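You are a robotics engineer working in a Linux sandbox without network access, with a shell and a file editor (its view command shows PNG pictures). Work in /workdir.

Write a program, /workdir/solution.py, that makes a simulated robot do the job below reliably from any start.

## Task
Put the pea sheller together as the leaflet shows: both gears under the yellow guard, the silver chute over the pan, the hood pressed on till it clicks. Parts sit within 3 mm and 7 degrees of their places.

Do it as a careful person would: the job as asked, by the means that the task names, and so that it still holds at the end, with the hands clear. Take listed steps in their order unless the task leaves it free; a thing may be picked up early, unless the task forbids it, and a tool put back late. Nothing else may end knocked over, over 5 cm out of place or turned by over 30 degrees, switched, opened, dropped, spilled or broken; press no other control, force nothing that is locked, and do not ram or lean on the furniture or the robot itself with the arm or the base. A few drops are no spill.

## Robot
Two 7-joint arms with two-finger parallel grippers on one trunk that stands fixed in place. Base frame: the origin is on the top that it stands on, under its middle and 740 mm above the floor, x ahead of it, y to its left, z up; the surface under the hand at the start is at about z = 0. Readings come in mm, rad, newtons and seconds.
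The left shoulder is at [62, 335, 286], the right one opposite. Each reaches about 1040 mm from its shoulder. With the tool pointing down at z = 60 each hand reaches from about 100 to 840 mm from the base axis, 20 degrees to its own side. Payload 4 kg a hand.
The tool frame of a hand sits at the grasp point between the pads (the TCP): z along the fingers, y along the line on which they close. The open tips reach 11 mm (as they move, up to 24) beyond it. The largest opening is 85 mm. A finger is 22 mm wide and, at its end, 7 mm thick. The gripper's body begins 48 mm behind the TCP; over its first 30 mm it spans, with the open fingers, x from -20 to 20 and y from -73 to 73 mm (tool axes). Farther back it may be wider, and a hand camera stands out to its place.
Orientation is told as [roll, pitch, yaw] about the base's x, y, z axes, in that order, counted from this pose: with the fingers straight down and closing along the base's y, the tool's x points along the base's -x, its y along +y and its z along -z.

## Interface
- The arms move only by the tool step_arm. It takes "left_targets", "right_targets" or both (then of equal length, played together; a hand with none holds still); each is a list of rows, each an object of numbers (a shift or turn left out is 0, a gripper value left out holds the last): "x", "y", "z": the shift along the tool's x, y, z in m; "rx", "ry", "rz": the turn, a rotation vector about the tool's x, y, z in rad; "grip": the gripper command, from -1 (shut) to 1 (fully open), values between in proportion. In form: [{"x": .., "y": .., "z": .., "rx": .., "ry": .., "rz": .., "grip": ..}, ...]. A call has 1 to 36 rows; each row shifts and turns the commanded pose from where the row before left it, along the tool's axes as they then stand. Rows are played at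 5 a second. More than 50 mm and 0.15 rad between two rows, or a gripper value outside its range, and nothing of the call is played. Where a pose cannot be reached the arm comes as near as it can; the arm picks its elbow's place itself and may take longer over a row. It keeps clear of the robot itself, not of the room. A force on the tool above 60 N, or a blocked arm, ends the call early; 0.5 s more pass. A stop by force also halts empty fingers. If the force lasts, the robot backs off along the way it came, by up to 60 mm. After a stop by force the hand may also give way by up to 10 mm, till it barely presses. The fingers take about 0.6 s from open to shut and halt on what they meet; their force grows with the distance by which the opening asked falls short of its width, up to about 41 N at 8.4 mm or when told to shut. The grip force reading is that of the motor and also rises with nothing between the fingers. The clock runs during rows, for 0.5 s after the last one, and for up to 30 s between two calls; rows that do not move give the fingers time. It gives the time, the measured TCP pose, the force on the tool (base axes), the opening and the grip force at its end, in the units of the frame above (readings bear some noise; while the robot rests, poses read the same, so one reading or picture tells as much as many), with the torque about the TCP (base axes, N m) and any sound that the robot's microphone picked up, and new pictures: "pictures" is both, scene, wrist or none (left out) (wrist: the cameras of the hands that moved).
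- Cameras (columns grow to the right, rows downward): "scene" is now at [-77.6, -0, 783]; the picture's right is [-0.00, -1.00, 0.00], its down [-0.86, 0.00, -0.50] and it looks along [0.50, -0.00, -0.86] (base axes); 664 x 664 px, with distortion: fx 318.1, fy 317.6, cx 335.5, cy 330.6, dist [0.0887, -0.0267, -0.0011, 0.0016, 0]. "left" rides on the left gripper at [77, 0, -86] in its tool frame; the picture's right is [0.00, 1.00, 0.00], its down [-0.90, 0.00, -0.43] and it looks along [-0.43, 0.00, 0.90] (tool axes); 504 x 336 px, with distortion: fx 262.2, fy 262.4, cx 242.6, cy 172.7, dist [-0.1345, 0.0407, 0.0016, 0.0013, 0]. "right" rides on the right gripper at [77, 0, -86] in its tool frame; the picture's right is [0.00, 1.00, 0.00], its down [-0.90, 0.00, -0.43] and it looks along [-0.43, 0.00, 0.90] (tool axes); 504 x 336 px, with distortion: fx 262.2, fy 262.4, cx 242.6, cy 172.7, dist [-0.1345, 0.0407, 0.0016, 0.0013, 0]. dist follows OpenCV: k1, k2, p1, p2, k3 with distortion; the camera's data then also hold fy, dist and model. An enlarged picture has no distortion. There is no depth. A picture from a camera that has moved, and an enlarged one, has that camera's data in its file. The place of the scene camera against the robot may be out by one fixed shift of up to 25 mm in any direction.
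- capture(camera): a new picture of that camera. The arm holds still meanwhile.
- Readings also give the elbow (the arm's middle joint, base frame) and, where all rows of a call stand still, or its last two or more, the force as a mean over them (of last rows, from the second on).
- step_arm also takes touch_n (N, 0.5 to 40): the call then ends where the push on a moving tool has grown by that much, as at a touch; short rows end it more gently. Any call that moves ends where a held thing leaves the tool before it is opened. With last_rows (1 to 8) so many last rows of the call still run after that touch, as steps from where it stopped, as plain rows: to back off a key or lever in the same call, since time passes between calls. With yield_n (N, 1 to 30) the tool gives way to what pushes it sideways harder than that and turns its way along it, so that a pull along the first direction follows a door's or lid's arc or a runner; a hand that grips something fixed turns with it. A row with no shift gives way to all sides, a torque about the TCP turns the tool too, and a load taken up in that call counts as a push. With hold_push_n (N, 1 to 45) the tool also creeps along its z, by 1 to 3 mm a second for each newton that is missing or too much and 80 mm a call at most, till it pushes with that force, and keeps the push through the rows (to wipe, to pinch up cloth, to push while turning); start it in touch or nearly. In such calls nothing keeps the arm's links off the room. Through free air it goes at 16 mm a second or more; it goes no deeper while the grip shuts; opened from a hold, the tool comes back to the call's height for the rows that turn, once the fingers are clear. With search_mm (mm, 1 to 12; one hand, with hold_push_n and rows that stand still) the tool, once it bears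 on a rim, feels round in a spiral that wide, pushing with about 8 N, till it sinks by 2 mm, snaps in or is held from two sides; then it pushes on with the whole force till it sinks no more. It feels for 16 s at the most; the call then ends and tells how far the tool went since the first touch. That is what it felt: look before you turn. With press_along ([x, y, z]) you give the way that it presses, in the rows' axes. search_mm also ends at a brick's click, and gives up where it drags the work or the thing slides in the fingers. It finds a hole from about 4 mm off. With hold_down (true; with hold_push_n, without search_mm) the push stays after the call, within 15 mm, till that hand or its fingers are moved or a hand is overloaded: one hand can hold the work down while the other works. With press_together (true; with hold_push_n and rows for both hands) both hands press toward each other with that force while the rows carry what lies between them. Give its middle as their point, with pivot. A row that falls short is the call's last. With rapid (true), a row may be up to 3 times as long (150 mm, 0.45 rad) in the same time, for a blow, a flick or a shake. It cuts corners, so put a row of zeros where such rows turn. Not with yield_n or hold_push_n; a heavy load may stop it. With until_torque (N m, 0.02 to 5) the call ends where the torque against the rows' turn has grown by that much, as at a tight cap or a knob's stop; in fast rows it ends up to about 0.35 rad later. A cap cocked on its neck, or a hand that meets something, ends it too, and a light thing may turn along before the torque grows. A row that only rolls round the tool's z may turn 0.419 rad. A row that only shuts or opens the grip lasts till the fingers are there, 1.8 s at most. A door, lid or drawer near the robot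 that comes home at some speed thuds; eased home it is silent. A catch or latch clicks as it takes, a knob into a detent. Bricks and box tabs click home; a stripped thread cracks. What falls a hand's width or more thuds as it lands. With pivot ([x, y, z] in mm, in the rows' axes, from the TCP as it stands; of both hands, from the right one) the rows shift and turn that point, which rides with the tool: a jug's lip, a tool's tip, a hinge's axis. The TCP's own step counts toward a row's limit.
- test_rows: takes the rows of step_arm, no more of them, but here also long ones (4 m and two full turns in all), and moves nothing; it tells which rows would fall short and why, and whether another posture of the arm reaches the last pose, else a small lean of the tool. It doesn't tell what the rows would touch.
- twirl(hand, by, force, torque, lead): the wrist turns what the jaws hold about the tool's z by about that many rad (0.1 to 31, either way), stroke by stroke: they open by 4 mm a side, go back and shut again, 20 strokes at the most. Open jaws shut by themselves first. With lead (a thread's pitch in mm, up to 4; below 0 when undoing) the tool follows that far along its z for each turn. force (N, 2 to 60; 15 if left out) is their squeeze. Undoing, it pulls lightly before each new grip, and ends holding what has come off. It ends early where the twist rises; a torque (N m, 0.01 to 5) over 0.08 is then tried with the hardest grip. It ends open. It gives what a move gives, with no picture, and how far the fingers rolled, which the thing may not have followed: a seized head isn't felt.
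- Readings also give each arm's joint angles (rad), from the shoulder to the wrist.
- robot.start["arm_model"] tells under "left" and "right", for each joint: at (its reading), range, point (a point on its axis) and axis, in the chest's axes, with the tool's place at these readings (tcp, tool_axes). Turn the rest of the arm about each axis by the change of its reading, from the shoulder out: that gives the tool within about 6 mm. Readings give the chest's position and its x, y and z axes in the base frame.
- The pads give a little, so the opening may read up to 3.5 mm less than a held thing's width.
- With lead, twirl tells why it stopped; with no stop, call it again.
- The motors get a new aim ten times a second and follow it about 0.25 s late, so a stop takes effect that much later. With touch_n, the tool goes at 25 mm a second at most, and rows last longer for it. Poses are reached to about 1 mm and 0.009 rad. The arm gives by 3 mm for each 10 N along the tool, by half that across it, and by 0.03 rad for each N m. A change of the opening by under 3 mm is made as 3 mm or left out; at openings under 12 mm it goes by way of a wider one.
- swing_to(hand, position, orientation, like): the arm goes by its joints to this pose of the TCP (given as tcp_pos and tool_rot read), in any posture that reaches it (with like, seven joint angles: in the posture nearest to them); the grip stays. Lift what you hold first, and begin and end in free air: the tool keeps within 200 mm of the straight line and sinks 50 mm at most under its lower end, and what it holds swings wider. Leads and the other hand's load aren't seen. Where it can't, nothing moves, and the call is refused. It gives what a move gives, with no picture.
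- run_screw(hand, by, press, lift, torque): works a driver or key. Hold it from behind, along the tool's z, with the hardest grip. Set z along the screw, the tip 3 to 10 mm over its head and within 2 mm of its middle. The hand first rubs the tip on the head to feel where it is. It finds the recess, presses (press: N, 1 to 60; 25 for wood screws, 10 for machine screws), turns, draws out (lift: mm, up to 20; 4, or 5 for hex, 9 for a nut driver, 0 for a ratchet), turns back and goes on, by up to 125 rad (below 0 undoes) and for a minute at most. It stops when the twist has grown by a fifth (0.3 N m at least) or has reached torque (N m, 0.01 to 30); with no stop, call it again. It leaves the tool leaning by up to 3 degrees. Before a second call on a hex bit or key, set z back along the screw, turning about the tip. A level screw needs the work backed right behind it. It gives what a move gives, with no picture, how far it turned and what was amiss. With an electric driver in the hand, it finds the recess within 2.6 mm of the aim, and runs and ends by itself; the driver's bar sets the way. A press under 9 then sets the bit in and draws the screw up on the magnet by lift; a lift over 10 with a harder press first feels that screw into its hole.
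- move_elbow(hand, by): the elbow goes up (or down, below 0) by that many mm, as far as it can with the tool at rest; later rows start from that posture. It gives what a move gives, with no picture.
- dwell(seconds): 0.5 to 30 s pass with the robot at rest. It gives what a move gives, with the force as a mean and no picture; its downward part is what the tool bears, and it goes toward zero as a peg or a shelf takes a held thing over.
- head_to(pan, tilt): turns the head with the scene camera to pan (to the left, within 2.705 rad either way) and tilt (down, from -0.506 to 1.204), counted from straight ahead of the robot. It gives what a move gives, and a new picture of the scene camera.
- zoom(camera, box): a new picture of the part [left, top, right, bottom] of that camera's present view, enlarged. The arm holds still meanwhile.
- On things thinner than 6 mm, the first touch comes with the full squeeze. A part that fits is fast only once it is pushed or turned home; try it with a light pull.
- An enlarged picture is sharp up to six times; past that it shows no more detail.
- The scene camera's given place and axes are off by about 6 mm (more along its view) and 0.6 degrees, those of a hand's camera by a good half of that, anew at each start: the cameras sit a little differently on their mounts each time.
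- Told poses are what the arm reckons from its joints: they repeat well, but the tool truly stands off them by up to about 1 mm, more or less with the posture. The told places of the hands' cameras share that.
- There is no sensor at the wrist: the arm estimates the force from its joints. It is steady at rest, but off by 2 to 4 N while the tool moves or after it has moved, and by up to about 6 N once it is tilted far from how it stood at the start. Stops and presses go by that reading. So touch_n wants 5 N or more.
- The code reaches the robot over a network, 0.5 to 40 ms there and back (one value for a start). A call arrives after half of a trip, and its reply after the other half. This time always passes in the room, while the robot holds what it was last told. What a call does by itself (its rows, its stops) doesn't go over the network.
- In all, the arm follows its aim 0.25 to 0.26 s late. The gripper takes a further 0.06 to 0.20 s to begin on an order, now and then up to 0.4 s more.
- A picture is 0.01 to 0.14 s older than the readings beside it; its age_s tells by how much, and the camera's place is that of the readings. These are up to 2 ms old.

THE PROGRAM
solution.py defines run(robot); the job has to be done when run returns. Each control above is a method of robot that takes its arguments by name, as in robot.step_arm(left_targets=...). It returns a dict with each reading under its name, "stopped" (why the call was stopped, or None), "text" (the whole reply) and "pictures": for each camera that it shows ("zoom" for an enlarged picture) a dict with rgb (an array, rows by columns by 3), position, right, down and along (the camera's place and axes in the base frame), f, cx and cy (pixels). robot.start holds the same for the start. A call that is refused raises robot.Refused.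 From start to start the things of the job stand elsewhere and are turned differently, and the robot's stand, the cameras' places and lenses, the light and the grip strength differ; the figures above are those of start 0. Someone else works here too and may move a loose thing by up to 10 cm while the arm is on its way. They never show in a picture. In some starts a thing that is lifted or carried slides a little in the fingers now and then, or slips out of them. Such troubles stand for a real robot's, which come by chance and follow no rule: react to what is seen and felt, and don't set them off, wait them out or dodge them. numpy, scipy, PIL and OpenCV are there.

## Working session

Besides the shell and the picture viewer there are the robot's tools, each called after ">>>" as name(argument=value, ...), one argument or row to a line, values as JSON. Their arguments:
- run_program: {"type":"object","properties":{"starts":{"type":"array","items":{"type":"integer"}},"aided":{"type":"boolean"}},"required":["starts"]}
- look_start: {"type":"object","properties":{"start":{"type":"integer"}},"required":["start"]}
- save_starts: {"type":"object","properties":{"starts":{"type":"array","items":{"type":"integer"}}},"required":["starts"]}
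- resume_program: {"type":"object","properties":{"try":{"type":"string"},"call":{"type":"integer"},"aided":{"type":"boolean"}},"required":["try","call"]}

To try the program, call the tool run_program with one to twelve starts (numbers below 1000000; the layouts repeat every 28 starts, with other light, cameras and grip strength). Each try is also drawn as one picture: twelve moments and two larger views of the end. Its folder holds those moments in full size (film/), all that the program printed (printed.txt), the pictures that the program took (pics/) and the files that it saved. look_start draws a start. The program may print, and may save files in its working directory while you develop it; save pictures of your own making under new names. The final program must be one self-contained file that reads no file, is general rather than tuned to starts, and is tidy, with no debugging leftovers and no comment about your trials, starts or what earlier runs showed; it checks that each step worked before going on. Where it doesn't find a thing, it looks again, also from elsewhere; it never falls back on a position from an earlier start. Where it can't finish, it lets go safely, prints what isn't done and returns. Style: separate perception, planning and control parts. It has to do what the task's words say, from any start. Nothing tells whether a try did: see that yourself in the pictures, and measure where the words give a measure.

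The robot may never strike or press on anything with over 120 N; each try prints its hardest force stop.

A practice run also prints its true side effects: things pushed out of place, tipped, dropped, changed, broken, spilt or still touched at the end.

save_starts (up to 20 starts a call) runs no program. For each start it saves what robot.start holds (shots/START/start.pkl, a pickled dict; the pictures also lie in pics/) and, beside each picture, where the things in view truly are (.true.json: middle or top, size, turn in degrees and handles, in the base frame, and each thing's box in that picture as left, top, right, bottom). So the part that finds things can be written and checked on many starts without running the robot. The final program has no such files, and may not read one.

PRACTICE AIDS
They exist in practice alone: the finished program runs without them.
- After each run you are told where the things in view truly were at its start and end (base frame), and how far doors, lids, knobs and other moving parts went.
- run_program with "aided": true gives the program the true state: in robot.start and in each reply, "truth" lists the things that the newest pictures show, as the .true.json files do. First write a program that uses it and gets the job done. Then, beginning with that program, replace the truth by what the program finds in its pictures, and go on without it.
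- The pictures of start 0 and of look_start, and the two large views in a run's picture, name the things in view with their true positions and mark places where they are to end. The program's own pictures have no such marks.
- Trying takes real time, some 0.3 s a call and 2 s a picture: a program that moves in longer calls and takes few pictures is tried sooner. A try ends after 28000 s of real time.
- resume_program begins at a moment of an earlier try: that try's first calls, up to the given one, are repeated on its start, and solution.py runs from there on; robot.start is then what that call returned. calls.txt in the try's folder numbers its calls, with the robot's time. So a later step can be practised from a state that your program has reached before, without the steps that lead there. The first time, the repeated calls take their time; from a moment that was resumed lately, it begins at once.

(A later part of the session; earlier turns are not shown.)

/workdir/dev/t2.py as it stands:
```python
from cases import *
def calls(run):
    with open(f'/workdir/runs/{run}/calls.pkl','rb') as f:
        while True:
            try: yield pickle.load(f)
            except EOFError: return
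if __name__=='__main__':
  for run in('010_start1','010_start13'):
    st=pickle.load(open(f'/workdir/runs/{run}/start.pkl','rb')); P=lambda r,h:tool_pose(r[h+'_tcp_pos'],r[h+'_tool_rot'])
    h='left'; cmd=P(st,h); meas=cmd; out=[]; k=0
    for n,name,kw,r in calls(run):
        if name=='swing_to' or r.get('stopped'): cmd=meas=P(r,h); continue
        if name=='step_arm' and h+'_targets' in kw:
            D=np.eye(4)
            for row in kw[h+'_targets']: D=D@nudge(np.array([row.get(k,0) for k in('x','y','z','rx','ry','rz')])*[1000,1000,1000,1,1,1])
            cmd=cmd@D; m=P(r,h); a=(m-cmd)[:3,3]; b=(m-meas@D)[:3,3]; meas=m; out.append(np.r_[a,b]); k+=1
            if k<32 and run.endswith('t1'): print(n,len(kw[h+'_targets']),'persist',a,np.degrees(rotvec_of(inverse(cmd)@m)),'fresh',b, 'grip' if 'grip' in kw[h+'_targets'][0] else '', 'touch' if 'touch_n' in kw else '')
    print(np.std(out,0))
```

```bash
cd /workdir && sed -n 270,550p src/60_job.py
```

```text
                    view.hiders.remove(other)
                    seen = locate_near(view, other.kind, other.pose, 10)
                    other.pose = seen.pose if seen.score > CLEAR else other.pose
                    view.hiders.append(other)
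            return

    def check_seat(self, arm, step, felt):
        """Whether a step's part is in its seat; one that is caught above it counts as loose again. If it was
        just 'felt' to go home, the first look is from where the hand is, and that decides what pictures can't."""
        seat, shape = self.bench.seat(step), step.kind.shape
        for from_here in (True, False) if felt else (False,):
            if not from_here:
                self.face(arm, apply(seat, thinned(shape.points, 150)))
            seen = locate_seated(self.cameras.close_up(arm, apply(seat, shape.verts), 20), step.kind, seat)
            home = np.linalg.norm(apply(seen.pose, shape.middle) - apply(seat, shape.middle)) < 4.5
            if home and seen.score > (SURE - .08 if felt else CLEAR - .03):
                break
        else:
            if seen.score > SURE + .15:
                self.bench.add(step.kind, seen.pose)
            if seen.score > SURE + .15 or not felt:
                return False
        self.bench.seated.append(thing_at(step.kind, seat))
        return True

    def check_still_seated(self, arm, step):
        """Look whether a part that only stands in a low rim has been knocked out of it."""
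        thing = self.bench.sitter(step)
        self.face(arm, apply(thing.pose, thinned(thing.shape.points, 150)), but=thing)
        view = self.cameras.close_up(arm, apply(thing.pose, thing.shape.verts), 35, but=thing)
        seen = locate_knocked(view, thing.kind, thing.pose)
        askew = gap_between(seen.pose, thing.pose) > 3 or angle_between(seen.pose, thing.pose) > .06
        if askew and seen.score > SURE + .05:
            self.bench.unseat(step, seen.pose)
        elif seen.score < SURE - .1 and seen.shown > .4:
            self.bench.seated.remove(thing)


class Job:
    """Handles the parts, step by step."""

    def __init__(self, robot):
        self.rig = Rig(robot)
        self.arms = self.rig.arms
        self.bench = Bench(self.arms)
        self.planner = Planner(self.arms, self.bench, self.rig.reaches)
        self.mover = Mover(self.rig, self.planner)
        self.scout = Scout(self.mover, Cameras(self.rig, self.bench), self.bench)
        self.carriers = {}      # for each step, the arm that last set out for its seat
        self.checked_fall = None

    def approach(self, plan, things):
        """Bring a hand before one of these things and find it exactly; how 'plan' goes on from there, if at all."""
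        for _ in range(4):
            transfer = plan(things)
            if transfer is None:
                return None
            arm, things = transfer.arm, [transfer.thing]
            self.mover.clear_way_for(arm)
            self.rig.open_to(arm, transfer.opening)
            self.mover.follow(arm, transfer.path)
            self.scout.look_closely(arm, transfer.thing)
            transfer = plan(things)
            if transfer and transfer.arm is arm and len(transfer.path) == 1:
                return transfer
        return None

    def next_move(self, step):
        """Stand ready to take a step's part or, if it can't be come at, to take a neighbour out of its way."""
        known, plan = self.bench.known(step.kind), functools.partial(self.planner.transfer, step)
        things = [thing for thing in known if self.bench.on_board(thing.centre)] or known
        transfer = self.approach(plan, things)
        if not transfer:
            self.scout.inspect(things[0])
            transfer = self.approach(plan, things)
        if not transfer:
            neighbours = [other for other in self.bench.loose if other is not things[0] and other.kind in PARTS
                          and np.linalg.norm(other.centre - things[0].centre) < ELBOW_ROOM + other.shape.radius / 2]
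            transfer = self.approach(functools.partial(self.planner.clearing, things[0]), neighbours)
        if not transfer:
            raise Setback(f'there is no way to take the {step.kind.name}')
        return transfer

    def pick(self, transfer):
        arm, thing, grasp = transfer.arm, transfer.thing, transfer.grasp
        tool, width = thing.pose @ grasp.closing, grasp.pinch.width
        self.rig.open_to(arm, transfer.opening)
        self.mover.follow(arm, [backed(tool, LOOK_BACK - 15)], 30)
        if not self.rig.feel(arm, tool, 5, 8):
            self.rig.travel(arm, [backed(tool, LOOK_BACK)], 15)
            raise Setback(f'the fingers touched something at the {thing.kind.name}')
        self.rig.set_jaws(arm, max(width - thing.kind.squeeze, .3))
        if not width - 4 < arm.width < width + 2.5:
            self.rig.set_jaws(arm, transfer.opening)
            self.rig.travel(arm, [backed(tool, LOOK_BACK)], 15)
            raise Setback(f'the fingers did not close on the {thing.kind.name}')
        self.bench.take(thing)
        arm.load = Load(thing.kind, inverse(grasp.held), width)
        self.mover.follow(arm, [shifted(arm.tool, shift) for shift in transfer.lift], 10)

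    def release(self, arm, spare, *retreat):
        """Open by that much, and go through these poses."""
        self.rig.set_jaws(arm, arm.load.width + spare)
        arm.load = None
        self.rig.travel(arm, list(retreat), 20)

    def lay_down(self, arm, spot):
        kind = arm.load.kind
        self.mover.go(arm, shifted(spot.release @ inverse(arm.load.grip), 25 * Z))
        with contextlib.suppress(Setback):
            self.scout.check_grip(arm)
        tool = spot.release @ inverse(arm.load.grip)
        if angle_between(tool, arm.tool) < .5 and height_of(tool, arm.load.width) > -5:
            self.mover.follow(arm, [shifted(tool, 15 * Z)], 20)
        lowest = min(apply(arm.held().pose, kind.shape.verts)[:, 2].min() + 1, height_of(arm.tool, arm.load.width) - 1)
        self.rig.feel(arm, shifted(arm.tool, -Z * lowest), 3, 7)
        self.mover.check_load(arm)
        self.release(arm, 20, backed(arm.tool, 30), shifted(backed(arm.tool, 30), 35 * Z))
        self.bench.add(kind, spot.rest)

    def put_back(self, arm):
        """Lay down what the hand holds, wherever there is room."""
        spot = self.planner.way_down(arm)
        if not spot:
            self.mover.park(arm)
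            spot = self.planner.way_down(arm)
        if not spot:
            raise Setback(f'there is no room to lay the {arm.load.kind.name} down')
        self.lay_down(arm, spot)

    def line_up(self, arm, step):
        """Hold the part right over its seat; the tool's pose when the part is seated."""
        hover = Z * (step.mouth + HOVER - step.seat[2])
        for _ in range(5):
            self.scout.check_aim(arm, step)
            held = inverse(arm.load.grip)
            target = min(self.planner.seat_poses(step), key=lambda at: angle_between(at @ held, arm.tool))
            if step.kind in (CRANK, PLAIN):
                roll = rotvec_of((target @ held)[:3, :3] @ arm.tool[:3, :3].T) @ target[:3, 0]
                target = target @ pose(rotation=turn(-X * roll))
            tool = target @ held
            if not self.planner.can_seat(arm, step, target, held, arm.load.width, 0):
                raise Setback(f'the {step.kind.name} sits badly in the fingers')
            if gap_between(shifted(tool, hover), arm.tool) < 5 and angle_between(tool, arm.tool) < .07:
                return tool
            self.mover.go(arm, shifted(tool, hover))
        raise Setback(f"the {step.kind.name} won't keep still in the fingers")

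    def lower(self, arm, step, tool):
        """Lower the part by feel; whether it got down to its seat."""
        def short():
            self.mover.check_load(arm)
            return arm.tool[2, 3] - tool[2, 3] - step.drop > 2.5
        self.rig.feel(arm, shifted(tool, Z * (step.drop or -1)), 3.5, 11)
        for _ in range(2):
            if short() and not step.drop:
                self.rig.probe(arm)
        return not short()

    def insert(self, arm, step, target):
        depth = step.mouth - step.seat[2]
        self.mover.go(arm, shifted(target @ inverse(arm.load.grip), Z * (depth + HOVER)))
        for offset in ((0, 0), (0, 0), (1.2, 0), (-1.2, 0)):
            tool = shifted(self.line_up(arm, step), self.bench.frame.pose[:3, :2] @ offset)
            self.mover.follow(arm, [shifted(tool, Z * (depth + 4))], 8)
            if self.lower(arm, step, tool):
                return self.release(arm, 8, shifted(arm.tool, 15 * Z), shifted(arm.tool, max(depth + 35, 60) * Z))
            self.mover.follow(arm, [shifted(arm.tool, Z * (depth + HOVER - (arm.tool - tool)[2, 3]))], 10)
        raise Setback(f"the {step.kind.name} doesn't go down into its seat")

    def place(self, step):
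        """Take a part to its seat, or to a better place on the table; whether it is then seated."""
        carrier = self.carriers.get(step)
        if carrier and self.bench.missing(step.kind) and self.scout.check_seat(carrier, step, False):
            return True
        if self.bench.missing(step.kind):
            self.scout.search(self.scout.survey(), [step.kind], 10)
        if not self.bench.known(step.kind):
            raise Setback(f'no {step.kind.name} is to be found')
        transfer = self.next_move(step)
        self.pick(transfer)
        if transfer.laying:
            self.lay_down(transfer.arm, transfer.laying)
            return False
        self.carriers[step], self.rig.heard = transfer.arm, ''
        self.insert(transfer.arm, step, transfer.target)
        if not self.scout.check_seat(transfer.arm, step, True):
            raise Setback(f'the {step.kind.name} is caught above its seat')
        return True

    def press_home(self, step):
        """Press on the hood's handle with shut fingertips, harder and harder, until it clicks."""
        arm, frame = min(self.arms, key=lambda arm: arm.at_home), self.bench.frame.pose
        top = apply(frame, step.seat + Z * (HOOD.shape.hi[2] + tip_reach(0)))
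        tools = [pose(top + 25 * Z, frame[:3, :3] @ turn(Z * k * np.pi / 2) @ TOOL_DOWN) for k in range(4)]
        self.rig.set_jaws(arm, 0)
        above = self.mover.go(arm, *sorted(tools, key=lambda tool: abs(spin_between(arm.tool, tool))))
        self.rig.feel(arm, shifted(above, -28 * Z), 3, 6)
        if abs(arm.tool[2, 3] - top[2]) < 4:
            for newtons in (15, 25, 35, 45):
                if not self.rig.heard_click():
                    self.rig.press(arm, newtons)
            if not self.rig.heard_click():
                self.rig.play(arm, between(arm.aim, shifted(arm.aim, -4.5 * Z), 1))
        self.rig.travel(arm, [shifted(arm.tool, 85 * Z)], 15)
        self.rig.set_jaws(arm, 50)
        if not self.rig.heard_click():
            self.bench.unseat(step, self.bench.seat(step))
            raise Setback('the hood did not click')

    def attempt(self, step):
        """Make one move toward doing a step, or an earlier one that has come undone; whether all these are done."""
        undone = [other for other in STEPS[:STEPS.index(step) + 1] if not self.bench.sitter(other)]
        if undone and not (self.place(undone[0]) and len(undone) == 1):
            return False
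        if step.kind is HOOD and not self.rig.heard_click():
            self.press_home(step)
        return True

    def recover(self):
        for arm in self.arms:
            if arm.load:
                self.put_back(arm)
        if self.mover.fall is not None and self.mover.fall is not self.checked_fall:
            self.checked_fall, arm = self.mover.fall, min(self.arms, key=lambda arm: arm.at_home)
            for step in STEPS:
                thing = self.bench.sitter(step)
                if thing and step.kind in (PAN, GUARD) and np.linalg.norm((thing.centre - self.mover.fall)[:2]) < 220:
                    self.scout.check_still_seated(arm, step)
        if self.scout.calibrated:
            self.scout.survey()

    def persist(self, tries, action, *arguments):
        """Repeat an action until it says that it is done, recovering from setbacks."""
        trouble = None
        for _ in range(tries):
            try:
                if trouble:
                    self.recover()
                trouble = None
                if action(*arguments):
                    return
            except Setback as setback:
                print(f'Setback: {setback}.')
                trouble = setback
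        raise Stuck(trouble or 'it takes too many moves')

    def prepare(self):
        self.persist(2, self.scout.find_frame)
        for arm in self.arms:
            self.persist(3, self.scout.calibrate, arm)
        with contextlib.suppress(Setback):
            self.scout.search(self.scout.survey(), PARTS, 4)

    def fit(self, step):
        self.persist(12, self.attempt, step)

    def wind_up(self):
        """Lay down whatever is still held, and take the hands away."""
        for arm in sorted(self.arms, key=lambda arm: arm.at_home):
            for _ in range(3):
                with contextlib.suppress(Setback):
                    if arm.load:
                        self.put_back(arm)
                    self.mover.park(arm)


def run(robot):
    job, steps = Job(robot), list(STEPS)
    try:
        job.prepare()
        while steps:
            job.fit(steps[0])
            steps.pop(0)
    except Stuck as trouble:
        print(f'Stopped, as {trouble}. Not in place:', ', '.join(step.kind.name for step in steps))
    job.wind_up()
    if not steps:
        print('The pea sheller is put together, and its hood has clicked.')
```

```bash
cd /workdir && cat dev/debug.py && cat dev/sum.py && cat dev/slips.py && ls dev runs | head -150
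```

```text
# ======================= development wrapper (not part of the final program) =======================
import pickle, time, os, traceback, builtins
np.set_printoptions(precision=2, suppress=True, linewidth=220)
_KINDS = {k.name: k for k in PARTS + (REST, LEAFLET, FRAME)}
class _P(pickle.Pickler):
    def persistent_id(self, o):
        if isinstance(o, Kind): return ('kind', o.name)
        if isinstance(o, Shape):
            for k in _KINDS.values():
                if k.shape is o: return ('shape', k.name)
            if o is HEAD_POST: return ('post', 0)
            return _MADE.get(id(o))
class _U(pickle.Unpickler):
    def find_class(self, m, n): return globals()[n] if n in ('View', 'Body', 'Thing', 'Sighting', 'Load') else super().find_class(m, n)
    def persistent_load(self, p):
        return {'kind': lambda n: _KINDS[n], 'shape': lambda n: _KINDS[n].shape, 'post': lambda n: HEAD_POST, 'hand': draw_hand, 'limb': draw_limb}[p[0]](p[1])
_MADE = {}
def _track(tag, f):
    def g(n):
        s = f(n); _MADE[id(s)] = (tag, n); return s
    return g
draw_hand, draw_limb = _track('hand', draw_hand), _track('limb', draw_limb)
def _plain(o):
    if isinstance(o, View): return ('View', o.rgb, o.f, o.middle, o.camera, [_plain(h) for h in o.hiders], o.light)
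    if isinstance(o, Body): return ('Body', o.shape, o.pose, o.blur, getattr(o, 'kind', None))
    if isinstance(o, Sighting): return ('Sighting', o.pose, o.score, o.shown, o.colours)
    if isinstance(o, (list, tuple)): return ('List', [_plain(x) for x in o])
    return None if callable(o) else o
def _back(o):
    if not isinstance(o, tuple): return o
    if o[0] == 'View': return View(*o[1:5], [_back(h) for h in o[5]], o[6])
    if o[0] == 'Body': return Thing(*o[1:])
    if o[0] == 'Sighting': return Sighting(*o[1:])
    return [_back(x) for x in o[1]]
def _load(path):
    with open(path, 'rb') as f:
        while True:
            try: yield _back(_U(f).load())
            except (EOFError, pickle.UnpicklingError): return
class _Spy:
    def __init__(s, robot):
        s.r, s.start, s.Refused, s.n, s.t, s.truth = robot, robot.start, robot.Refused, 0, 0, []
        s.log, s.cases, s.calls = open('log.txt', 'w'), open('cases.pkl', 'wb'), open('calls.pkl', 'wb')
        pickle.dump(robot.start, open('start.pkl', 'wb'))
    def say(s, *a): builtins.print(f'{s.t:6.1f} #{s.n:<3d}', *a, file=s.log, flush=True)
    def case(s, *a): _P(s.cases).dump(_plain(a)); s.cases.flush()
    def __getattr__(s, name):
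        def call(**kw):
            try: r = getattr(s.r, name)(**kw)
            except s.Refused as e:
                s.n += 1; s.say('   REFUSED', name, str(e)[:200]); raise
            s.n += 1; s.t = r.get('t', s.t)
            if name not in ('zoom', 'test_rows'): s.truth = []
            if r.get('pictures') and 'truth' in r: s.truth = s.truth + [t for t in r['truth'] if t['centre'] not in [u['centre'] for u in s.truth]]
            pickle.dump((s.n, name, kw, {k: v for k, v in r.items() if k != 'pictures'}), s.calls); s.calls.flush()
            if name == 'test_rows' and 'fall short' in r['text']: s.say('   test:', r['text'][:150])
            if r.get('stopped'): s.say('   STOP', r['stopped'], [(k, r[k]) for k in r if k.endswith('_force') and 'grip' not in k and k[:4] in str(kw)[:8]])
            extra = {k: v for k, v in r.items() if not k.startswith(('left', 'right', 'chest', 'head', 'every row')) and 'of its own' not in k and k not in ('t', 'text', 'stopped', 'truth', 'pictures')}
            if extra: s.say('   EXTRA', str(extra)[:260])
            return r
        return call
    def near(s, kind, at):
        name = 'roller hood' if kind is HOOD else kind.name; c = apply(at, kind.shape.centre)
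        T = [t for t in s.truth if t['name'] == name]
        if not T: return ''
        t = min(T, key=lambda t: np.linalg.norm(t['centre'] - c))
        return f"err {c - t['centre']} yaw {(np.degrees(yaw_of(at)) - t['yaw'] + 90) % 180 - 90:.1f} tilt {np.degrees(np.arccos(np.clip(at[2, 2], -1, 1))):.1f}/{t['tilt']}"
_run = run
def run(robot):
    spy = _Spy(robot); G = globals(); depth = [0]
    G['print'] = lambda *a: spy.say('PRINT', *a)
    def see(name, show):
        f = G[name]
        def g(*a):
            depth[0] += 1
            try: r = f(*a)
            finally: depth[0] -= 1
            if not depth[0] and show(a, r) is not None: spy.case(name, spy.n, a, r, {'t': spy.truth}); spy.say('  ', name, show(a, r))
            return r
        G[name] = g
    std = lambda a, r: f'{a[1].name} {r.score:.2f} shown {r.shown:.2f} at {apply(r.pose, a[1].shape.centre)} {spy.near(a[1], r.pose)}'
    see('locate_near', lambda a, r: std(a, r) + f' moved {gap_between(a[2], r.pose):.1f}')
    see('locate_lying', std); see('locate_knocked', std); see('locate_seated', lambda a, r: std(a, r) + f' off {apply(r.pose, a[1].shape.middle) - apply(a[2], a[1].shape.middle)}')
    see('locate_held', lambda a, r: std(a, r) + f' slid {a[2][:3, :3].T @ (r.pose - a[2] @ a[3])[:3, 3]} {np.degrees(rotvec_of(inverse(a[2]) @ r.pose @ inverse(a[3])))}')
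    see('refine', lambda a, r: f'frame {r.score:.2f} {(r.pose - a[2])[:3, 3]} {np.degrees(rotvec_of(inverse(a[2]) @ r.pose))}' if a[1] is FRAME.shape else None)
    see('calibrate', lambda a, r: f'{len(a[0])} views {r[2]:.2f} frame {r[0][:3, 3]} {np.degrees(rotvec_of(r[0]))} cam {r[1][:3, 3]} {np.degrees(rotvec_of(r[1]))}')
    see('discover_leaflet', lambda a, r: 'None' if r is None else f'{r[:3, 3]} {yaw_of(r):.2f} {spy.near(LEAFLET, r)}')
    d = G['discover']
    def discover(*a, **k):
        depth[0] += 1
        try: r = d(*a, **k)
        finally: depth[0] -= 1
        old = [c[1].pose for c in k.get('claims', ())]; R = r; r = [(t.kind, t.pose) for t in R]
        if any(a[1].values()): spy.say('   discover', 'missing', {q.name: n - sum(f is q for f, _ in r) for q, n in a[1].items() if n > sum(f is q for f, _ in r)}, *[f'{q.name} {apply(x, q.shape.centre).round()} {spy.near(q, x)};' for q, x in r if not any(x is o for o in old)])
        return R
    G['discover'] = discover
    def note(cls, name, before=None, after=None):
        f = getattr(cls, name, None)
        def g(self, *a, **k):
            if before: spy.say(name, before(self, *a, **k))
            r = f(self, *a, **k)
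            if after: spy.say('  ', name, after(self, r, *a, **k))
            return r
        if f: setattr(cls, name, g)
    def checkpoint(j, step):
        i = STEPS.index(step); b = j.bench
        with open(f'state{i}.pkl', 'wb') as f: _P(f).dump(_plain((spy.n, b.frame, b.loose, b.seated, np.array(b.ground), dict(j.scout.cameras.errors, bias=[a.bias for a in j.arms]))))
        return f'==== {i} {step.kind.name}'
    note(Job, 'fit', checkpoint)
    note(Job, 'pick', lambda j, t: f'{t.arm.name} {t.thing.kind.name} final={not t.laying} pinch {t.thing.kind.pinches.index(t.grasp.pinch)} lean {np.degrees(lean_of(t.thing.pose @ t.grasp.closing)):.0f} skew {angle_between(t.grasp.held, t.grasp.closing):.1f} open {t.opening:.0f}',
         lambda j, r, t: f'width {t.arm.width:.1f}/{t.grasp.pinch.width} q {t.arm.joints}')
    note(Rig, 'feel', None, lambda j, r, arm, goal, *a: f'{r} off {(arm.tool - goal)[:3, 3]} F {arm.force}')
    note(Rig, 'press', None, lambda j, r, arm, *a: f'{a} at {arm.tool[:3, 3]} F {arm.force}')
    note(Rig, 'settle', lambda j, arm: f'{arm.name} {arm.joints}', lambda j, r, arm: f'{arm.joints}')
    def travelled(j, r, arm, w, *a):
        return f'{arm.name} {r} to {w[-1][:3, 3]} off {(arm.tool - w[-1])[:3, 3]} {np.degrees(angle_between(arm.tool, w[-1])):.1f} w {arm.width:.1f}'
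    note(Rig, 'travel', None, travelled)
    for n in ('lay_down', 'put_back', 'press_home', 'recover', 'release'): note(Job, n, lambda *a, **k: '')
    note(Planner, 'way_back', None, lambda j, r, arm: f'{r is not None} {arm.joints}')
    for n in ('survey', 'search', 'face', 'inspect'): note(Scout, n, lambda *a, **k: '')
    note(Rig, 'probe', None, lambda j, r, arm: f'at {arm.tool[:3, 3]}')
    note(Planner, 'way_out', None, lambda j, r, arm: f'{r is not None} {arm.joints}')
    note(Cameras, 'overview', None, lambda j, r: spy.case('overview', spy.n, [r], None, {'t': spy.truth}))
    note(Cameras, 'all_round', None, lambda j, r, arm: spy.case('all_round', spy.n, [r], None, {'t': spy.truth}))
    if DROPS:
        # DROPS = (chance, most, radius about the frame, earliest steps to choose from)
        rng = np.random.default_rng(int(sum(robot.start['left_tcp_pos']) * 10 + robot.start['pictures']['scene']['f'] * 100)); play = Rig.play; plan = {}; jobs = []; init = Job.__init__
        Job.__init__ = lambda j, r: (init(j, r), jobs.append(j))[0]; first = rng.choice(DROPS[3])
        def dropping(rig, arm, poses, **o):
            b = jobs[0].bench
            if arm.load and not o and arm.load not in plan and len(b.seated) >= first and gap_between(poses[-1], arm.aim) > 60 and sum(plan.values()) < DROPS[1]:
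                near = [k for k, p in enumerate(poses[:33]) if np.linalg.norm((p - b.frame.pose)[:2, 3]) < DROPS[2]]
                plan[arm.load] = bool(near) and rng.random() < DROPS[0]
                if plan[arm.load]:
                    k = max(0, rng.choice(near) - 1); rows = rig.rows(arm.aim, poses[:k + 3]); rows[k]['grip'] = min(1., (arm.load.width + 8) / 42.5 - 1)
                    rig.call('step_arm', **{arm.name + '_targets': rows}); arm.sent_to(poses[:k + 3][-1])
                    spy.say('PRINT', 'PROVOKED', arm.load.kind.name[:6], (poses[k] - b.frame.pose)[:3, 3].round())
                    rig.set_jaws(arm, max(arm.load.width - arm.load.kind.squeeze, .3)); return False
            return play(rig, arm, poses, **o)
        Rig.play = dropping
    if RESUME:
        folder, index = RESUME; now = robot.start; spy.start = pickle.load(open(f'/workdir/runs/{folder}/start.pkl', 'rb'))
        def prepare(j):
            spy.n, frame, j.bench.loose, j.bench.seated, ground, j.scout.cameras.errors = next(_load(f'/workdir/runs/{folder}/state{index}.pkl'))
            j.bench.frame, j.bench.ground = Body(frame.shape, frame.pose), list(ground)
            j.scout.calibrated = list(j.arms)
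            for a, b in zip(j.arms, j.scout.cameras.errors.pop('bias', np.zeros((2, 3)))): a.correct(b)
            j.rig.call('step_arm', left_targets=[{'x': 0.}])
        Job.prepare = prepare; fit = Job.fit
        Job.fit = lambda j, step: fit(j, step) if STEPS.index(step) >= index else None
    if LAST is not None:
        fit2 = Job.fit; Job.fit = lambda j, step: fit2(j, step) if STEPS.index(step) <= LAST else None
    try: _run(spy)
    except Exception:
        spy.say(traceback.format_exc()); builtins.print(traceback.format_exc()[-400:])
    spy.say('END cpu', round(time.process_time()))
import sys,glob,re,itertools
for f in sorted(glob.glob(f'/workdir/runs/{sys.argv[1]}*/log.txt'),key=lambda f:int(f.split('start')[1].split('/')[0])):
    out=[]
    for l in open(f):
        m=re.match(r'\s*[\d.]+ #(\d+)\s+(.*)',l)
        if not m: out.append(l.strip()[:80]) if 'Error' in l else 0; continue
        n,s=m.groups()
        p=re.match(r'pick (\w)\w+ (\w{3}).* final=(\w+) pinch (\d+) lean (\d+) skew (\S+)',s)
        if p: out.append(f"{p[2]}:{p[1]}{p[5]}"+('*' if p[3]=='False' else '')+(f'p{p[4]}' if p[4]!='0' else '')+(f's{p[6]}' if p[6]!='0.0' else ''))
        elif s.startswith('PRINT'): out.append('DONE' if 'put together' in s else 'STOPPED' if 'Stopped' in s else f"[{s[6:].replace('Setback: ','').replace('the ','')[:60]}]@{n}")
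        elif s.startswith('probe'): out.append(f'probe@{n}')
        elif s.startswith(('face','way_out','way_back','inspect','REFUSED')): out.append(s.split()[0]+'@'+n)
        elif s.startswith('all_round'): out.append('look')
        elif s.startswith('STOP') and 'as much as was asked' not in s and 'sank' not in s and 'left the tool' not in s: out.append('{'+s.split('):')[-1][:50]+'}@'+n)
        elif 'heard' in s and 'EXTRA' in s: out.append('<'+re.search(r"'heard': '([^']*)",s)[1]+'>')
        elif s.startswith('press ('): out.append('P'+s[7:9])
        elif s.startswith('END'): out.append(s[4:]+' sim'+l.split()[0])
    o=[]
    for k,g in itertools.groupby(out,lambda s:s.split('@')[0]):
        g=list(g); o.append(g[0]+(f'x{len(g)}' if len(g)>1 else ''))
    print(f.split('start')[1].split('/')[0]+':',' '.join(o))
from t2 import calls
import sys,glob,os,re,numpy as np
for d in sorted(glob.glob('/workdir/runs/'+(sys.argv[1] if len(sys.argv)>1 else '0')+'*')):
    if not os.path.exists(d+'/calls.pkl') or not os.path.exists(d+'/log.txt'): continue
    run=os.path.basename(d); L=open(d+'/log.txt').read(); 
    S=[(int(m[1]),m[2]) for m in re.finditer(r'#(\d+)\s+PRINT Setback: the (.*) slipped',L)]
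    if not S: continue
    C=list(calls(run))
    for n,name in S:
        name='roller hood' if name=='hood' else name
        c=[c for c in C if c[0]<=n and c[1]=='step_arm'][-1]; h='left' if 'left_targets' in c[2] else 'right'
        before=[[t for t in x[3].get('truth',[]) if t['name']==name] for x in C if x[0]<n and x[1]=='zoom']; known=[t['centre'] for b in before for t in b]
        after=[t for x in C if n<x[0]<n+22 and x[1]=='zoom' for t in x[3].get('truth',[]) if t['name']==name and t['centre'] not in known]
        print(run,n,name,'hand',np.round(c[3][h+'_tcp_pos']),'->',(after[0]['centre'],after[0]['tilt']) if after else '?')
dev:
base.py
bench.py
benchall.sh
both.sh
build.sh
cases.py
colours.pkl
colours.py
colours2.py
debug.py
ed.py
eng.py
exp8.py
fit_frame.py
fit_misc.py
fit_parts.py
frameP.pkl
frameP2.pkl
frameP3.pkl
kin.py
layouts.pkl
layouts.py
lib.py
list_hard.py
mock.py
mockall.sh
mont.py
odd.py
odd.sh
partsP.pkl
refit.py
replay.py
rerun.py
show.py
show2.py
slips.py
stats.py
stress.py
stress.sh
sum.py
t1.py
t10.py
t11.py
t12.py
t13.py
t14.py
t15.py
t2.py
t3.py
t4.py
t5.py
t6.py
t6.sh
t7.py
t8.py
t9.py
t_blob.py
t_leaf.py
t_leaf2.py
t_survey.py
track.py
tri.py
why.py

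runs:
003_start7
004_start7
005_start7
006_start7
007_start0
007_start1
007_start14
007_start20
008_start29
008_start32
008_start35
008_start37
008_start40
008_start44
008_start48
008_start49
008_start51
008_start52
008_start58
008_start66
009_start1
009_start13
009_start2
009_start25
010_start1
010_start13
010_start2
010_start25
011_start0
011_start1
011_start13
011_start14
011_start16
011_start18
011_start19
011_start2
011_start21
011_start3
011_start5
011_start8
012_start13
013_start21
014_start10
014_start11
014_start12
014_start15
014_start17
014_start20
014_start22
014_start23
014_start4
014_start6
014_start7
014_start9
015_start24
015_start26
015_start27
015_start60
015_start62
015_start63
015_start65
015_start68
015_start71
015_start73
015_start76
015_start78
016_start27
016_start28
016_start30
016_start31
016_start33
016_start36
016_start41
016_start42
016_start53
016_start60
016_start68
016_start78
017_start34
017_start38
017_start39
017_start43
017_start45
017_start46
```

```bash
cd /workdir && python dev/sum.py 017 2>&1 | cut -c1-1300 | grep -E '^(34|39|43|47|55)'
```

```text
34: pea:r0 bro:r0 <thud> [PROVOKED bronze [-32. -87. 199.]]@69 [bronze bearing slipped out of fingers.]@70 face@70 bro:l11 <thud> [PROVOKED bronze [-74.   2. 201.]]@90 [bronze bearing slipped out of fingers.]@91 face@91 { the arm was blocked (upper arm on something outsi}@96 [left hand fell short of where it was sent.]@96 { the arm was blocked (upper arm on something outsi}@98 [left hand fell short of where it was sent.]@98 { the arm was blocked; the commanded pose is now th}@100 [left hand fell short of where it was sent.]@100 { the arm was blocked; the commanded pose is now th}@102 [left hand fell short of where it was sent.]@102 { the arm was blocked (upper arm on something outsi}@104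 [left hand fell short of where it was sent.]@104 { the arm was blocked; the commanded pose is now th}@106 [left hand fell short of where it was sent.]@106 { the arm was blocked; the commanded pose is now th}@108 [left hand fell short of where it was sent.]@108 { the arm was blocked (upper arm on something outsi}@110 [left hand fell short of where it was sent.]@110 { the arm was blocked; the commanded pose is now th}@112 [left hand fell short of where it was sent.]@112 face@119 lookx4 inspect@156 face@156 [bronze bearing is not where it was seen.]@161 STOPPED cpu 85 sim247.3
39: pea:l0 bro:r0 bro:l0 cra:r12 nyl:l0 [PROVOKED nylon  [-46.   0. 211.]]@128 [nylon bearing slipped out of fingers.]@129 face@129x2 inspect@147 face@147 [there is no way to take nylon bearing.]@152 inspect@159 face@159 [there is no way to take nylon bearing.]@164 inspect@171 face@171 [there is no way to take nylon bearing.]@176 inspect@183 face@183 [there is no way to take nylon bearing.]@188 inspect@195 face@195 [there is no way to take nylon bearing.]@200 inspect@207 face@207 [there is no way to take nylon bearing.]@212 inspect@219 face@219 [there is no way to take nylon bearing.]@224 inspect@231 face@231 [there is no way to take nylon bearing.]@236 inspect@243 face@243 [there is no way to take nylon bearing.]@248 inspect@255 face@255 [there is no way to take nylon bearing.]@260 inspect@267 face@267 [there is no way to take nylon bearing.]@272 STOPPED cpu 165 sim527.5
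43: pea:r0 bro:r0x2 cra:r22* cra:r5 nyl:l0 nyl:r0 pla:l22* pla:l0 pre:r0 <thud> [PROVOKED pressu [-69.   1. 205.]]@213 [pressure block slipped out of fingers.]@214 face@214 pre:l0 <thud> [pressure block slipped out of fingers.]@236 pre:l0 <thud> [PROVOKED pressu [-75. -36. 205.]]@253 [pressure block slipped out of fingers.]@254 face@254 pre:l0 [fingers did not close on pressure block.]@273 pre:l0 <thud> [PROVOKED pressu [-51.  59. 205.]]@289 [pressure block slipped out of fingers.]@290 face@290x2 pre:r11 [PROVOKED pressu [-46.   4. 207.]]@319 [pressure block slipped out of fingers.]@320 face@320x2 pre:r44* pre:l0 [left hand fell short of where it was sent.]@373x2 pre:r0 [pressure block doesn't go down into its seat.]@416 pre:r0 [pressure block doesn't go down into its seat.]@456 pre:r0 [pressure block doesn't go down into its seat.]@496 STOPPED cpu 138 sim739.3
47: pea:r0 [pea pan slipped out of fingers.]@51 pea:r0 [fingers did not close on pea pan.]@69 pea:r0 bro:r0 bro:l0 <thud> [bronze bearing slipped out of fingers.]@123 face@123 { the arm was blocked; the commanded pose is now th}@128 [left hand fell short of where it was sent.]@128 { the arm was blocked (upper arm on something outsi}@130 [left hand fell short of where it was sent.]@130 { the arm was blocked; the commanded pose is now th}@132 [left hand fell short of where it was sent.]@132 { the arm was blocked; the commanded pose is now th}@134 [left hand fell short of where it was sent.]@134 { the arm was blocked; the commanded pose is now th}@136 [left hand fell short of where it was sent.]@136 { the arm was blocked; the commanded pose is now th}@138 [left hand fell short of where it was sent.]@138 { the arm was blocked (upper arm on something outsi}@140 [left hand fell short of where it was sent.]@140 { the arm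 was blocked (upper arm on something outsi}@142 [left hand fell short of where it was sent.]@142 { the arm was blocked (upper arm on something outsi}@144 [left hand fell short of where it was sent.]@144 { the arm was blocked (upper arm on something outsi}@146 [left hand fell short of where it was sent.]@146 { the arm was blocked (upper arm on something outsi}@148 [left h
55: pea:l0 bro:r0 bro:l0 cra:r22* cra:r12 nyl:r0x2 pla:r0 pre:r0 pre:l0 hul:r0 fee:r0 gea:l11 <thud> [PROVOKED gear g [-69.   0. 229.]]@266 [gear guard slipped out of fingers.]@267 face@267x2 [gear guard is not where it was seen.]@292 face@298 gea:l33* [fingers did not close on gear guard.]@317 [gear guard is not where it was seen.]@326 face@332 [gear guard is not where it was seen.]@353 face@360 gea:l33* [fingers did not close on gear guard.]@378 inspect@387 face@387 [there is no way to take gear guard.]@393 inspect@399 face@399 [there is no way to take gear guard.]@403 face@409 inspect@418 face@418 [gear guard is not where it was seen.]@421 face@427 gea:l33* [fingers did not close on gear guard.]@445 [gear guard is not where it was seen.]@467 face@473 look [gear guard is not where it was seen.]@494 STOPPED cpu 288 sim843.9
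```

```bash
cd /workdir && grep -nE '#(8[5-9]|9[0-9]|10[0-2]) ' runs/017_start34/log.txt | cut -c1-260; echo; grep -nE '#(11[89]|12[0-9]|13[0-1]) ' runs/017_start47/log.txt | cut -c1-260
```

```text
68: 123.6 #85     travel left True to [153.13 -37.98 102.48] off [ 0.17  0.28 -0.48] 0.2 w 40.6
69: 127.1 #86     feel True off [ 0.74  0.42 -0.96] F [ 0.6 -0.2  1.6]
70: 129.5 #88     travel left True to [167.3 -42.4  53. ] off [-0.4  0.  -0.7] 0.0 w 18.7
71: 129.5 #88     pick width 18.7/18.9 q [ 1.53  0.56  0.14  2.15  0.28  0.35 -1.32]
72: 133.3 #90     EXTRA {'heard': 'thud'}
73: 133.3 #90  PRINT PROVOKED bronze [-74.   2. 201.]
74: 134.2 #91     travel left False to [443.38 -26.67 189.92] off [ 0.42 -0.43 10.58] 0.3 w 9.4
75: 134.2 #91  PRINT Setback: the bronze bearing slipped out of the fingers.
76: 134.2 #91  recover 
77: 134.2 #91  face 
78: 137.5 #93     travel left True to [503.45 -83.31 156.99] off [ 0.15 -0.19 -0.29] 0.1 w 9.4
79: 137.5 #94     locate_knocked pea pan 0.97 shown 0.78 at [489.36 -97.69  33.73] err [-0.64 -0.69 -1.27] yaw -0.6 tilt 0.1/0
80: 137.5 #94  survey 
81: 142.8 #96     STOP stopped in row 14 (left hand): the arm was blocked (upper arm on something outside); the commanded pose is now the measured one [('left_force', [-0.4, -0.1, 0.8])]
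82: 142.8 #96     EXTRA {'the left upper arm leant on something, up to 57 N': '', 'stops so far': 1, 'stopped in row 14 (left hand)': 'the arm was blocked (upper arm on something outside); the commanded pose is now the measured one'}
83: 142.8 #96     travel left False to [481.73 286.3  521.83] off [   3.67 -136.3   -66.13] 16.8 w 9.4
84: 142.8 #96  PRINT Setback: the left hand fell short of where it was sent.
85: 142.8 #96  recover 
86: 142.8 #96  survey 
87: 143.9 #98     STOP stopped in row 3 (left hand): the arm was blocked (upper arm on something outside); the commanded pose is now the measured one [('left_force', [0.6, -1.5, -0.5])]
88: 143.9 #98     EXTRA {'the left upper arm leant on something, up to 40 N': '', 'hardest press of base, trunk or arm so far': '37 N', 'stops so far': 2, 'stopped in row 3 (left hand)': 'the arm was blocked (upper arm on something outside); the commanded pose
89: 143.9 #98     travel left False to [481.73 286.3  521.83] off [  2.07 -96.7  -45.53] 12.2 w 9.4
90: 143.9 #98  PRINT Setback: the left hand fell short of where it was sent.
91: 143.9 #98  recover 
92: 143.9 #98  survey 
93: 144.8 #100    STOP stopped in row 2 (left hand): the arm was blocked; the commanded pose is now the measured one [('left_force', [-0.3, -1.7, 0.2])]
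94: 144.8 #100    EXTRA {'the left upper arm leant on something, up to 38 N': '', 'hardest press of base, trunk or arm so far': '37 N', 'stops so far': 3, 'stopped in row 2 (left hand)': 'the arm was blocked; the commanded pose is now the measured one'}
95: 144.8 #100    travel left False to [481.73 286.3  521.83] off [  1.17 -93.4  -43.63] 11.6 w 9.4
96: 144.8 #100 PRINT Setback: the left hand fell short of where it was sent.
97: 144.8 #100 recover 
98: 144.8 #100 survey 
99: 145.6 #102    STOP stopped in row 2 (left hand): the arm was blocked; the commanded pose is now the measured one [('left_force', [0.8, -1.4, -0.1])]
100: 145.6 #102    EXTRA {'the left upper arm leant on something, up to 46 N': '', 'hardest press of base, trunk or arm so far': '37 N', 'stops so far': 4, 'stopped in row 2 (left hand)': 'the arm was blocked; the commanded pose is now the measured one'}
101: 145.6 #102    travel left False to [481.73 286.3  521.83] off [ -0.23 -90.1  -41.23] 11.6 w 9.4
102: 145.6 #102 PRINT Setback: the left hand fell short of where it was sent.
103: 145.6 #102 recover 
104: 145.6 #102 survey 

98: 199.3 #118    travel left True to [ 270.88 -180.37  102.2 ] off [-0.58  0.17  0.1 ] 0.2 w 40.8
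99: 203.0 #119    feel True off [-0.48  0.07 -0.5 ] F [ 1.5 -0.1 -0.7]
100: 205.4 #121    travel left True to [ 270.2 -179.9   52.6] off [0.  0.1 0. ] 0.0 w 18.9
101: 205.4 #121    pick width 18.9/18.9 q [ 0.9   0.91 -0.52  1.43  0.51  0.94  0.07]
102: 207.6 #123    STOP stopped in row 9 (left hand): the held thing left the tool; the commanded pose is now the measured one [('left_force', [0.8, 0.5, -1.6])]
103: 207.6 #123    EXTRA {'heard': 'thud', 'stopped in row 9 (left hand)': 'the held thing left the tool; the commanded pose is now the measured one'}
104: 207.6 #123    travel left False to [535.81 -30.07 188.42] off [-134.21  -75.03   10.98] 1.8 w 9.6
105: 207.6 #123 PRINT Setback: the bronze bearing slipped out of the fingers.
106: 207.6 #123 recover 
107: 207.6 #123 face 
108: 211.5 #125    travel left True to [510.6  -98.27 157.27] off [ 0.   -0.03 -0.57] 0.3 w 9.6
109: 211.5 #126    locate_knocked pea pan 0.97 shown 0.80 at [490.41 -98.78  33.85] err [ 0.41  0.22 -1.15] yaw 0.1 tilt 0.4/0
110: 211.5 #126 survey 
111: 215.4 #128    STOP stopped in row 10 (left hand): the arm was blocked; the commanded pose is now the measured one [('left_force', [1.8, 0.3, -1.7])]
112: 215.4 #128    EXTRA {'the left upper arm leant on something, up to 52 N': '', 'stops so far': 1, 'stopped in row 10 (left hand)': 'the arm was blocked; the commanded pose is now the measured one'}
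113: 215.4 #128    travel left False to [481.58 286.65 521.94] off [  10.82 -166.05 -155.34] 39.0 w 9.6
114: 215.4 #128 PRINT Setback: the left hand fell short of where it was sent.
115: 215.4 #128 recover 
116: 215.4 #128 survey 
117: 216.3 #130    STOP stopped in row 2 (left hand): the arm was blocked (upper arm on something outside); the commanded pose is now the measured one [('left_force', [1.4, 0.4, -1.8])]
118: 216.3 #130    EXTRA {'the left upper arm leant on something, up to 40 N': '', 'hardest press of base, trunk or arm so far': '31 N', 'stops so far': 2, 'stopped in row 2 (left hand)': 'the arm was blocked (upper arm on something outside); the commanded pos
119: 216.3 #130    travel left False to [481.58 286.65 521.94] off [   7.82 -165.25 -152.34] 38.1 w 9.6
120: 216.3 #130 PRINT Setback: the left hand fell short of where it was sent.
121: 216.3 #130 recover 
122: 216.3 #130 survey 
```

```bash
cd /workdir && ls runs/017_start34 runs/017_start34/film | head -40; cat dev/t2.py dev/lib.py dev/replay.py
```

```text
runs/017_start34:
calls.pkl
calls.txt
cases.pkl
film
film.png
log.txt
pics
printed.txt
solution.py
start.pkl
state0.pkl
state1.pkl

runs/017_start34/film:
00_0s.png
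01_23s.png
02_37s.png
03_62s.png
04_79s.png
05_91s.png
06_108s.png
07_124s.png
08_151s.png
09_186s.png
10_210s.png
11_247s.png
from cases import *
def calls(run):
    with open(f'/workdir/runs/{run}/calls.pkl','rb') as f:
        while True:
            try: yield pickle.load(f)
            except EOFError: return
if __name__=='__main__':
  for run in('010_start1','010_start13'):
    st=pickle.load(open(f'/workdir/runs/{run}/start.pkl','rb')); P=lambda r,h:tool_pose(r[h+'_tcp_pos'],r[h+'_tool_rot'])
    h='left'; cmd=P(st,h); meas=cmd; out=[]; k=0
    for n,name,kw,r in calls(run):
        if name=='swing_to' or r.get('stopped'): cmd=meas=P(r,h); continue
        if name=='step_arm' and h+'_targets' in kw:
            D=np.eye(4)
            for row in kw[h+'_targets']: D=D@nudge(np.array([row.get(k,0) for k in('x','y','z','rx','ry','rz')])*[1000,1000,1000,1,1,1])
            cmd=cmd@D; m=P(r,h); a=(m-cmd)[:3,3]; b=(m-meas@D)[:3,3]; meas=m; out.append(np.r_[a,b]); k+=1
            if k<32 and run.endswith('t1'): print(n,len(kw[h+'_targets']),'persist',a,np.degrees(rotvec_of(inverse(cmd)@m)),'fresh',b, 'grip' if 'grip' in kw[h+'_targets'][0] else '', 'touch' if 'touch_n' in kw else '')
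    print(np.std(out,0))
import sys,glob,pickle,json,time; sys.path.insert(0,'/workdir/dev')
import os
src=''.join(open(f).read() for f in sorted(glob.glob('/workdir/src/*.py')))
open('/tmp/all_src.py','w').write(src)
exec(compile(src,'/tmp/all_src.py','exec'))
from show import grid
np.set_printoptions(precision=2,suppress=True,linewidth=200)
from cases import *
from t2 import calls
_load=lib._load
from mock import Mock
from why import topview
import collections
def replay(run,call=None,index=None):
    st=pickle.load(open(f'/workdir/runs/{run}/start.pkl','rb')); rob=Mock(0,st); job=lib.Job(rob); states=[]
    for f in glob.glob(f'/workdir/runs/{run}/state*.pkl'): states.append((int(f.split('state')[-1][:-4]),next(_load(f))))
    states.sort(key=lambda s:s[0]); S=[s for i,s in states if (i<=index if index is not None else s[0]<=call)]
    if S:
        n,frame,job.bench.loose,job.bench.seated,ground,job.scout.cameras.errors=S[-1]; [a.correct(b) for a,b in zip(job.arms,job.scout.cameras.errors.pop('bias',np.zeros((2,3))))]; job.bench.frame,job.bench.ground=Body(frame.shape,frame.pose),list(ground); call=call or n
    else:
        c=cases(run,['calibrate'])[-1]; job.bench.frame=Body(FRAME.shape,c[3][0]); job.bench.ground+=list(apply(c[3][0],FRAME.shape.prisms[0].verts)[:,:2]); l=cases(run,['discover_leaflet'])[0][3]; job.bench.loose=[Thing(LEAFLET.shape,l,8,LEAFLET)]
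    for k,name,kw,r in calls(run):
        if k<=call and 'left_tcp_pos' in r:
            for a in job.arms+list(rob.arms.values()): a.read(r); a.aim=a.tool
    return job
def explain(job,f):
    """why traces fail"""
    P=job.planner; C=collections.Counter(); o=P.trace
    def trace(arm,joints,way,obstacles,width=None,load=None,margin=0.):
        r=o(arm,joints,way,obstacles,width,load,margin)
        if r is None:
            why='?'
            for i,tool in enumerate([t for a,b in zip(way,way[1:]) for t in between(a,b,30,.15)]):
                q=arm.chain.follow(joints,tool)
                if q is None: why='reach q=%s'%joints.round(1); break
                if arm.chain.slack(q)<.03<arm.chain.slack(joints): why='limit j%d'%(np.abs(q[:,None]-arm.chain.limits).min(1).argmin()+1); break
                if not P.limbs_clear(arm,q,obstacles): why='limbs '+('room' if not P.limbs_clear(arm,q,[]) else [getattr(getattr(b,'kind',None),'name','body') for b in obstacles if not P.limbs_clear(arm,q,[b])][0]); break
                if width is not None and P.hand_clearance(tool,width,obstacles+[arm.foot],load,150)<margin: why='hand '+([getattr(getattr(b,'kind',None),'name','body') for b in obstacles+[arm.foot] if P.hand_clearance(tool,width,[b],load,150)<margin]+['floor'])[0]; break
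                joints=q
            C[arm.name[0],f'm{margin:.0f}',why if len(C)<12 else why.split(' q=')[0]]+=1
        else: C[arm.name[0],f'm{margin:.0f}','ok']+=1
        return r
    P.trace=trace
    for nm in('can_seat','opening_for','can_hold','carry','spots'):
        def mk(nm):
            oo=getattr(P,nm)
            def g(*a,**k):
                r=oo(*a,**k)
                if nm=='spots': r=list(itertools.islice(r,12))
                C[a[0].name[0],nm,bool(r)]+=1; return r
            setattr(P,nm,g)
        mk(nm)
    t0=time.process_time(); r=f(); print('  ->',bool(r),'%.1fs'%(time.process_time()-t0),'; '.join(f'{" ".join(map(str,k))}:{v}' for k,v in sorted(C.items(),key=str)))
    for nm in('trace','can_seat','opening_for','can_hold','carry','spots'): delattr(P,nm)
    return r
```

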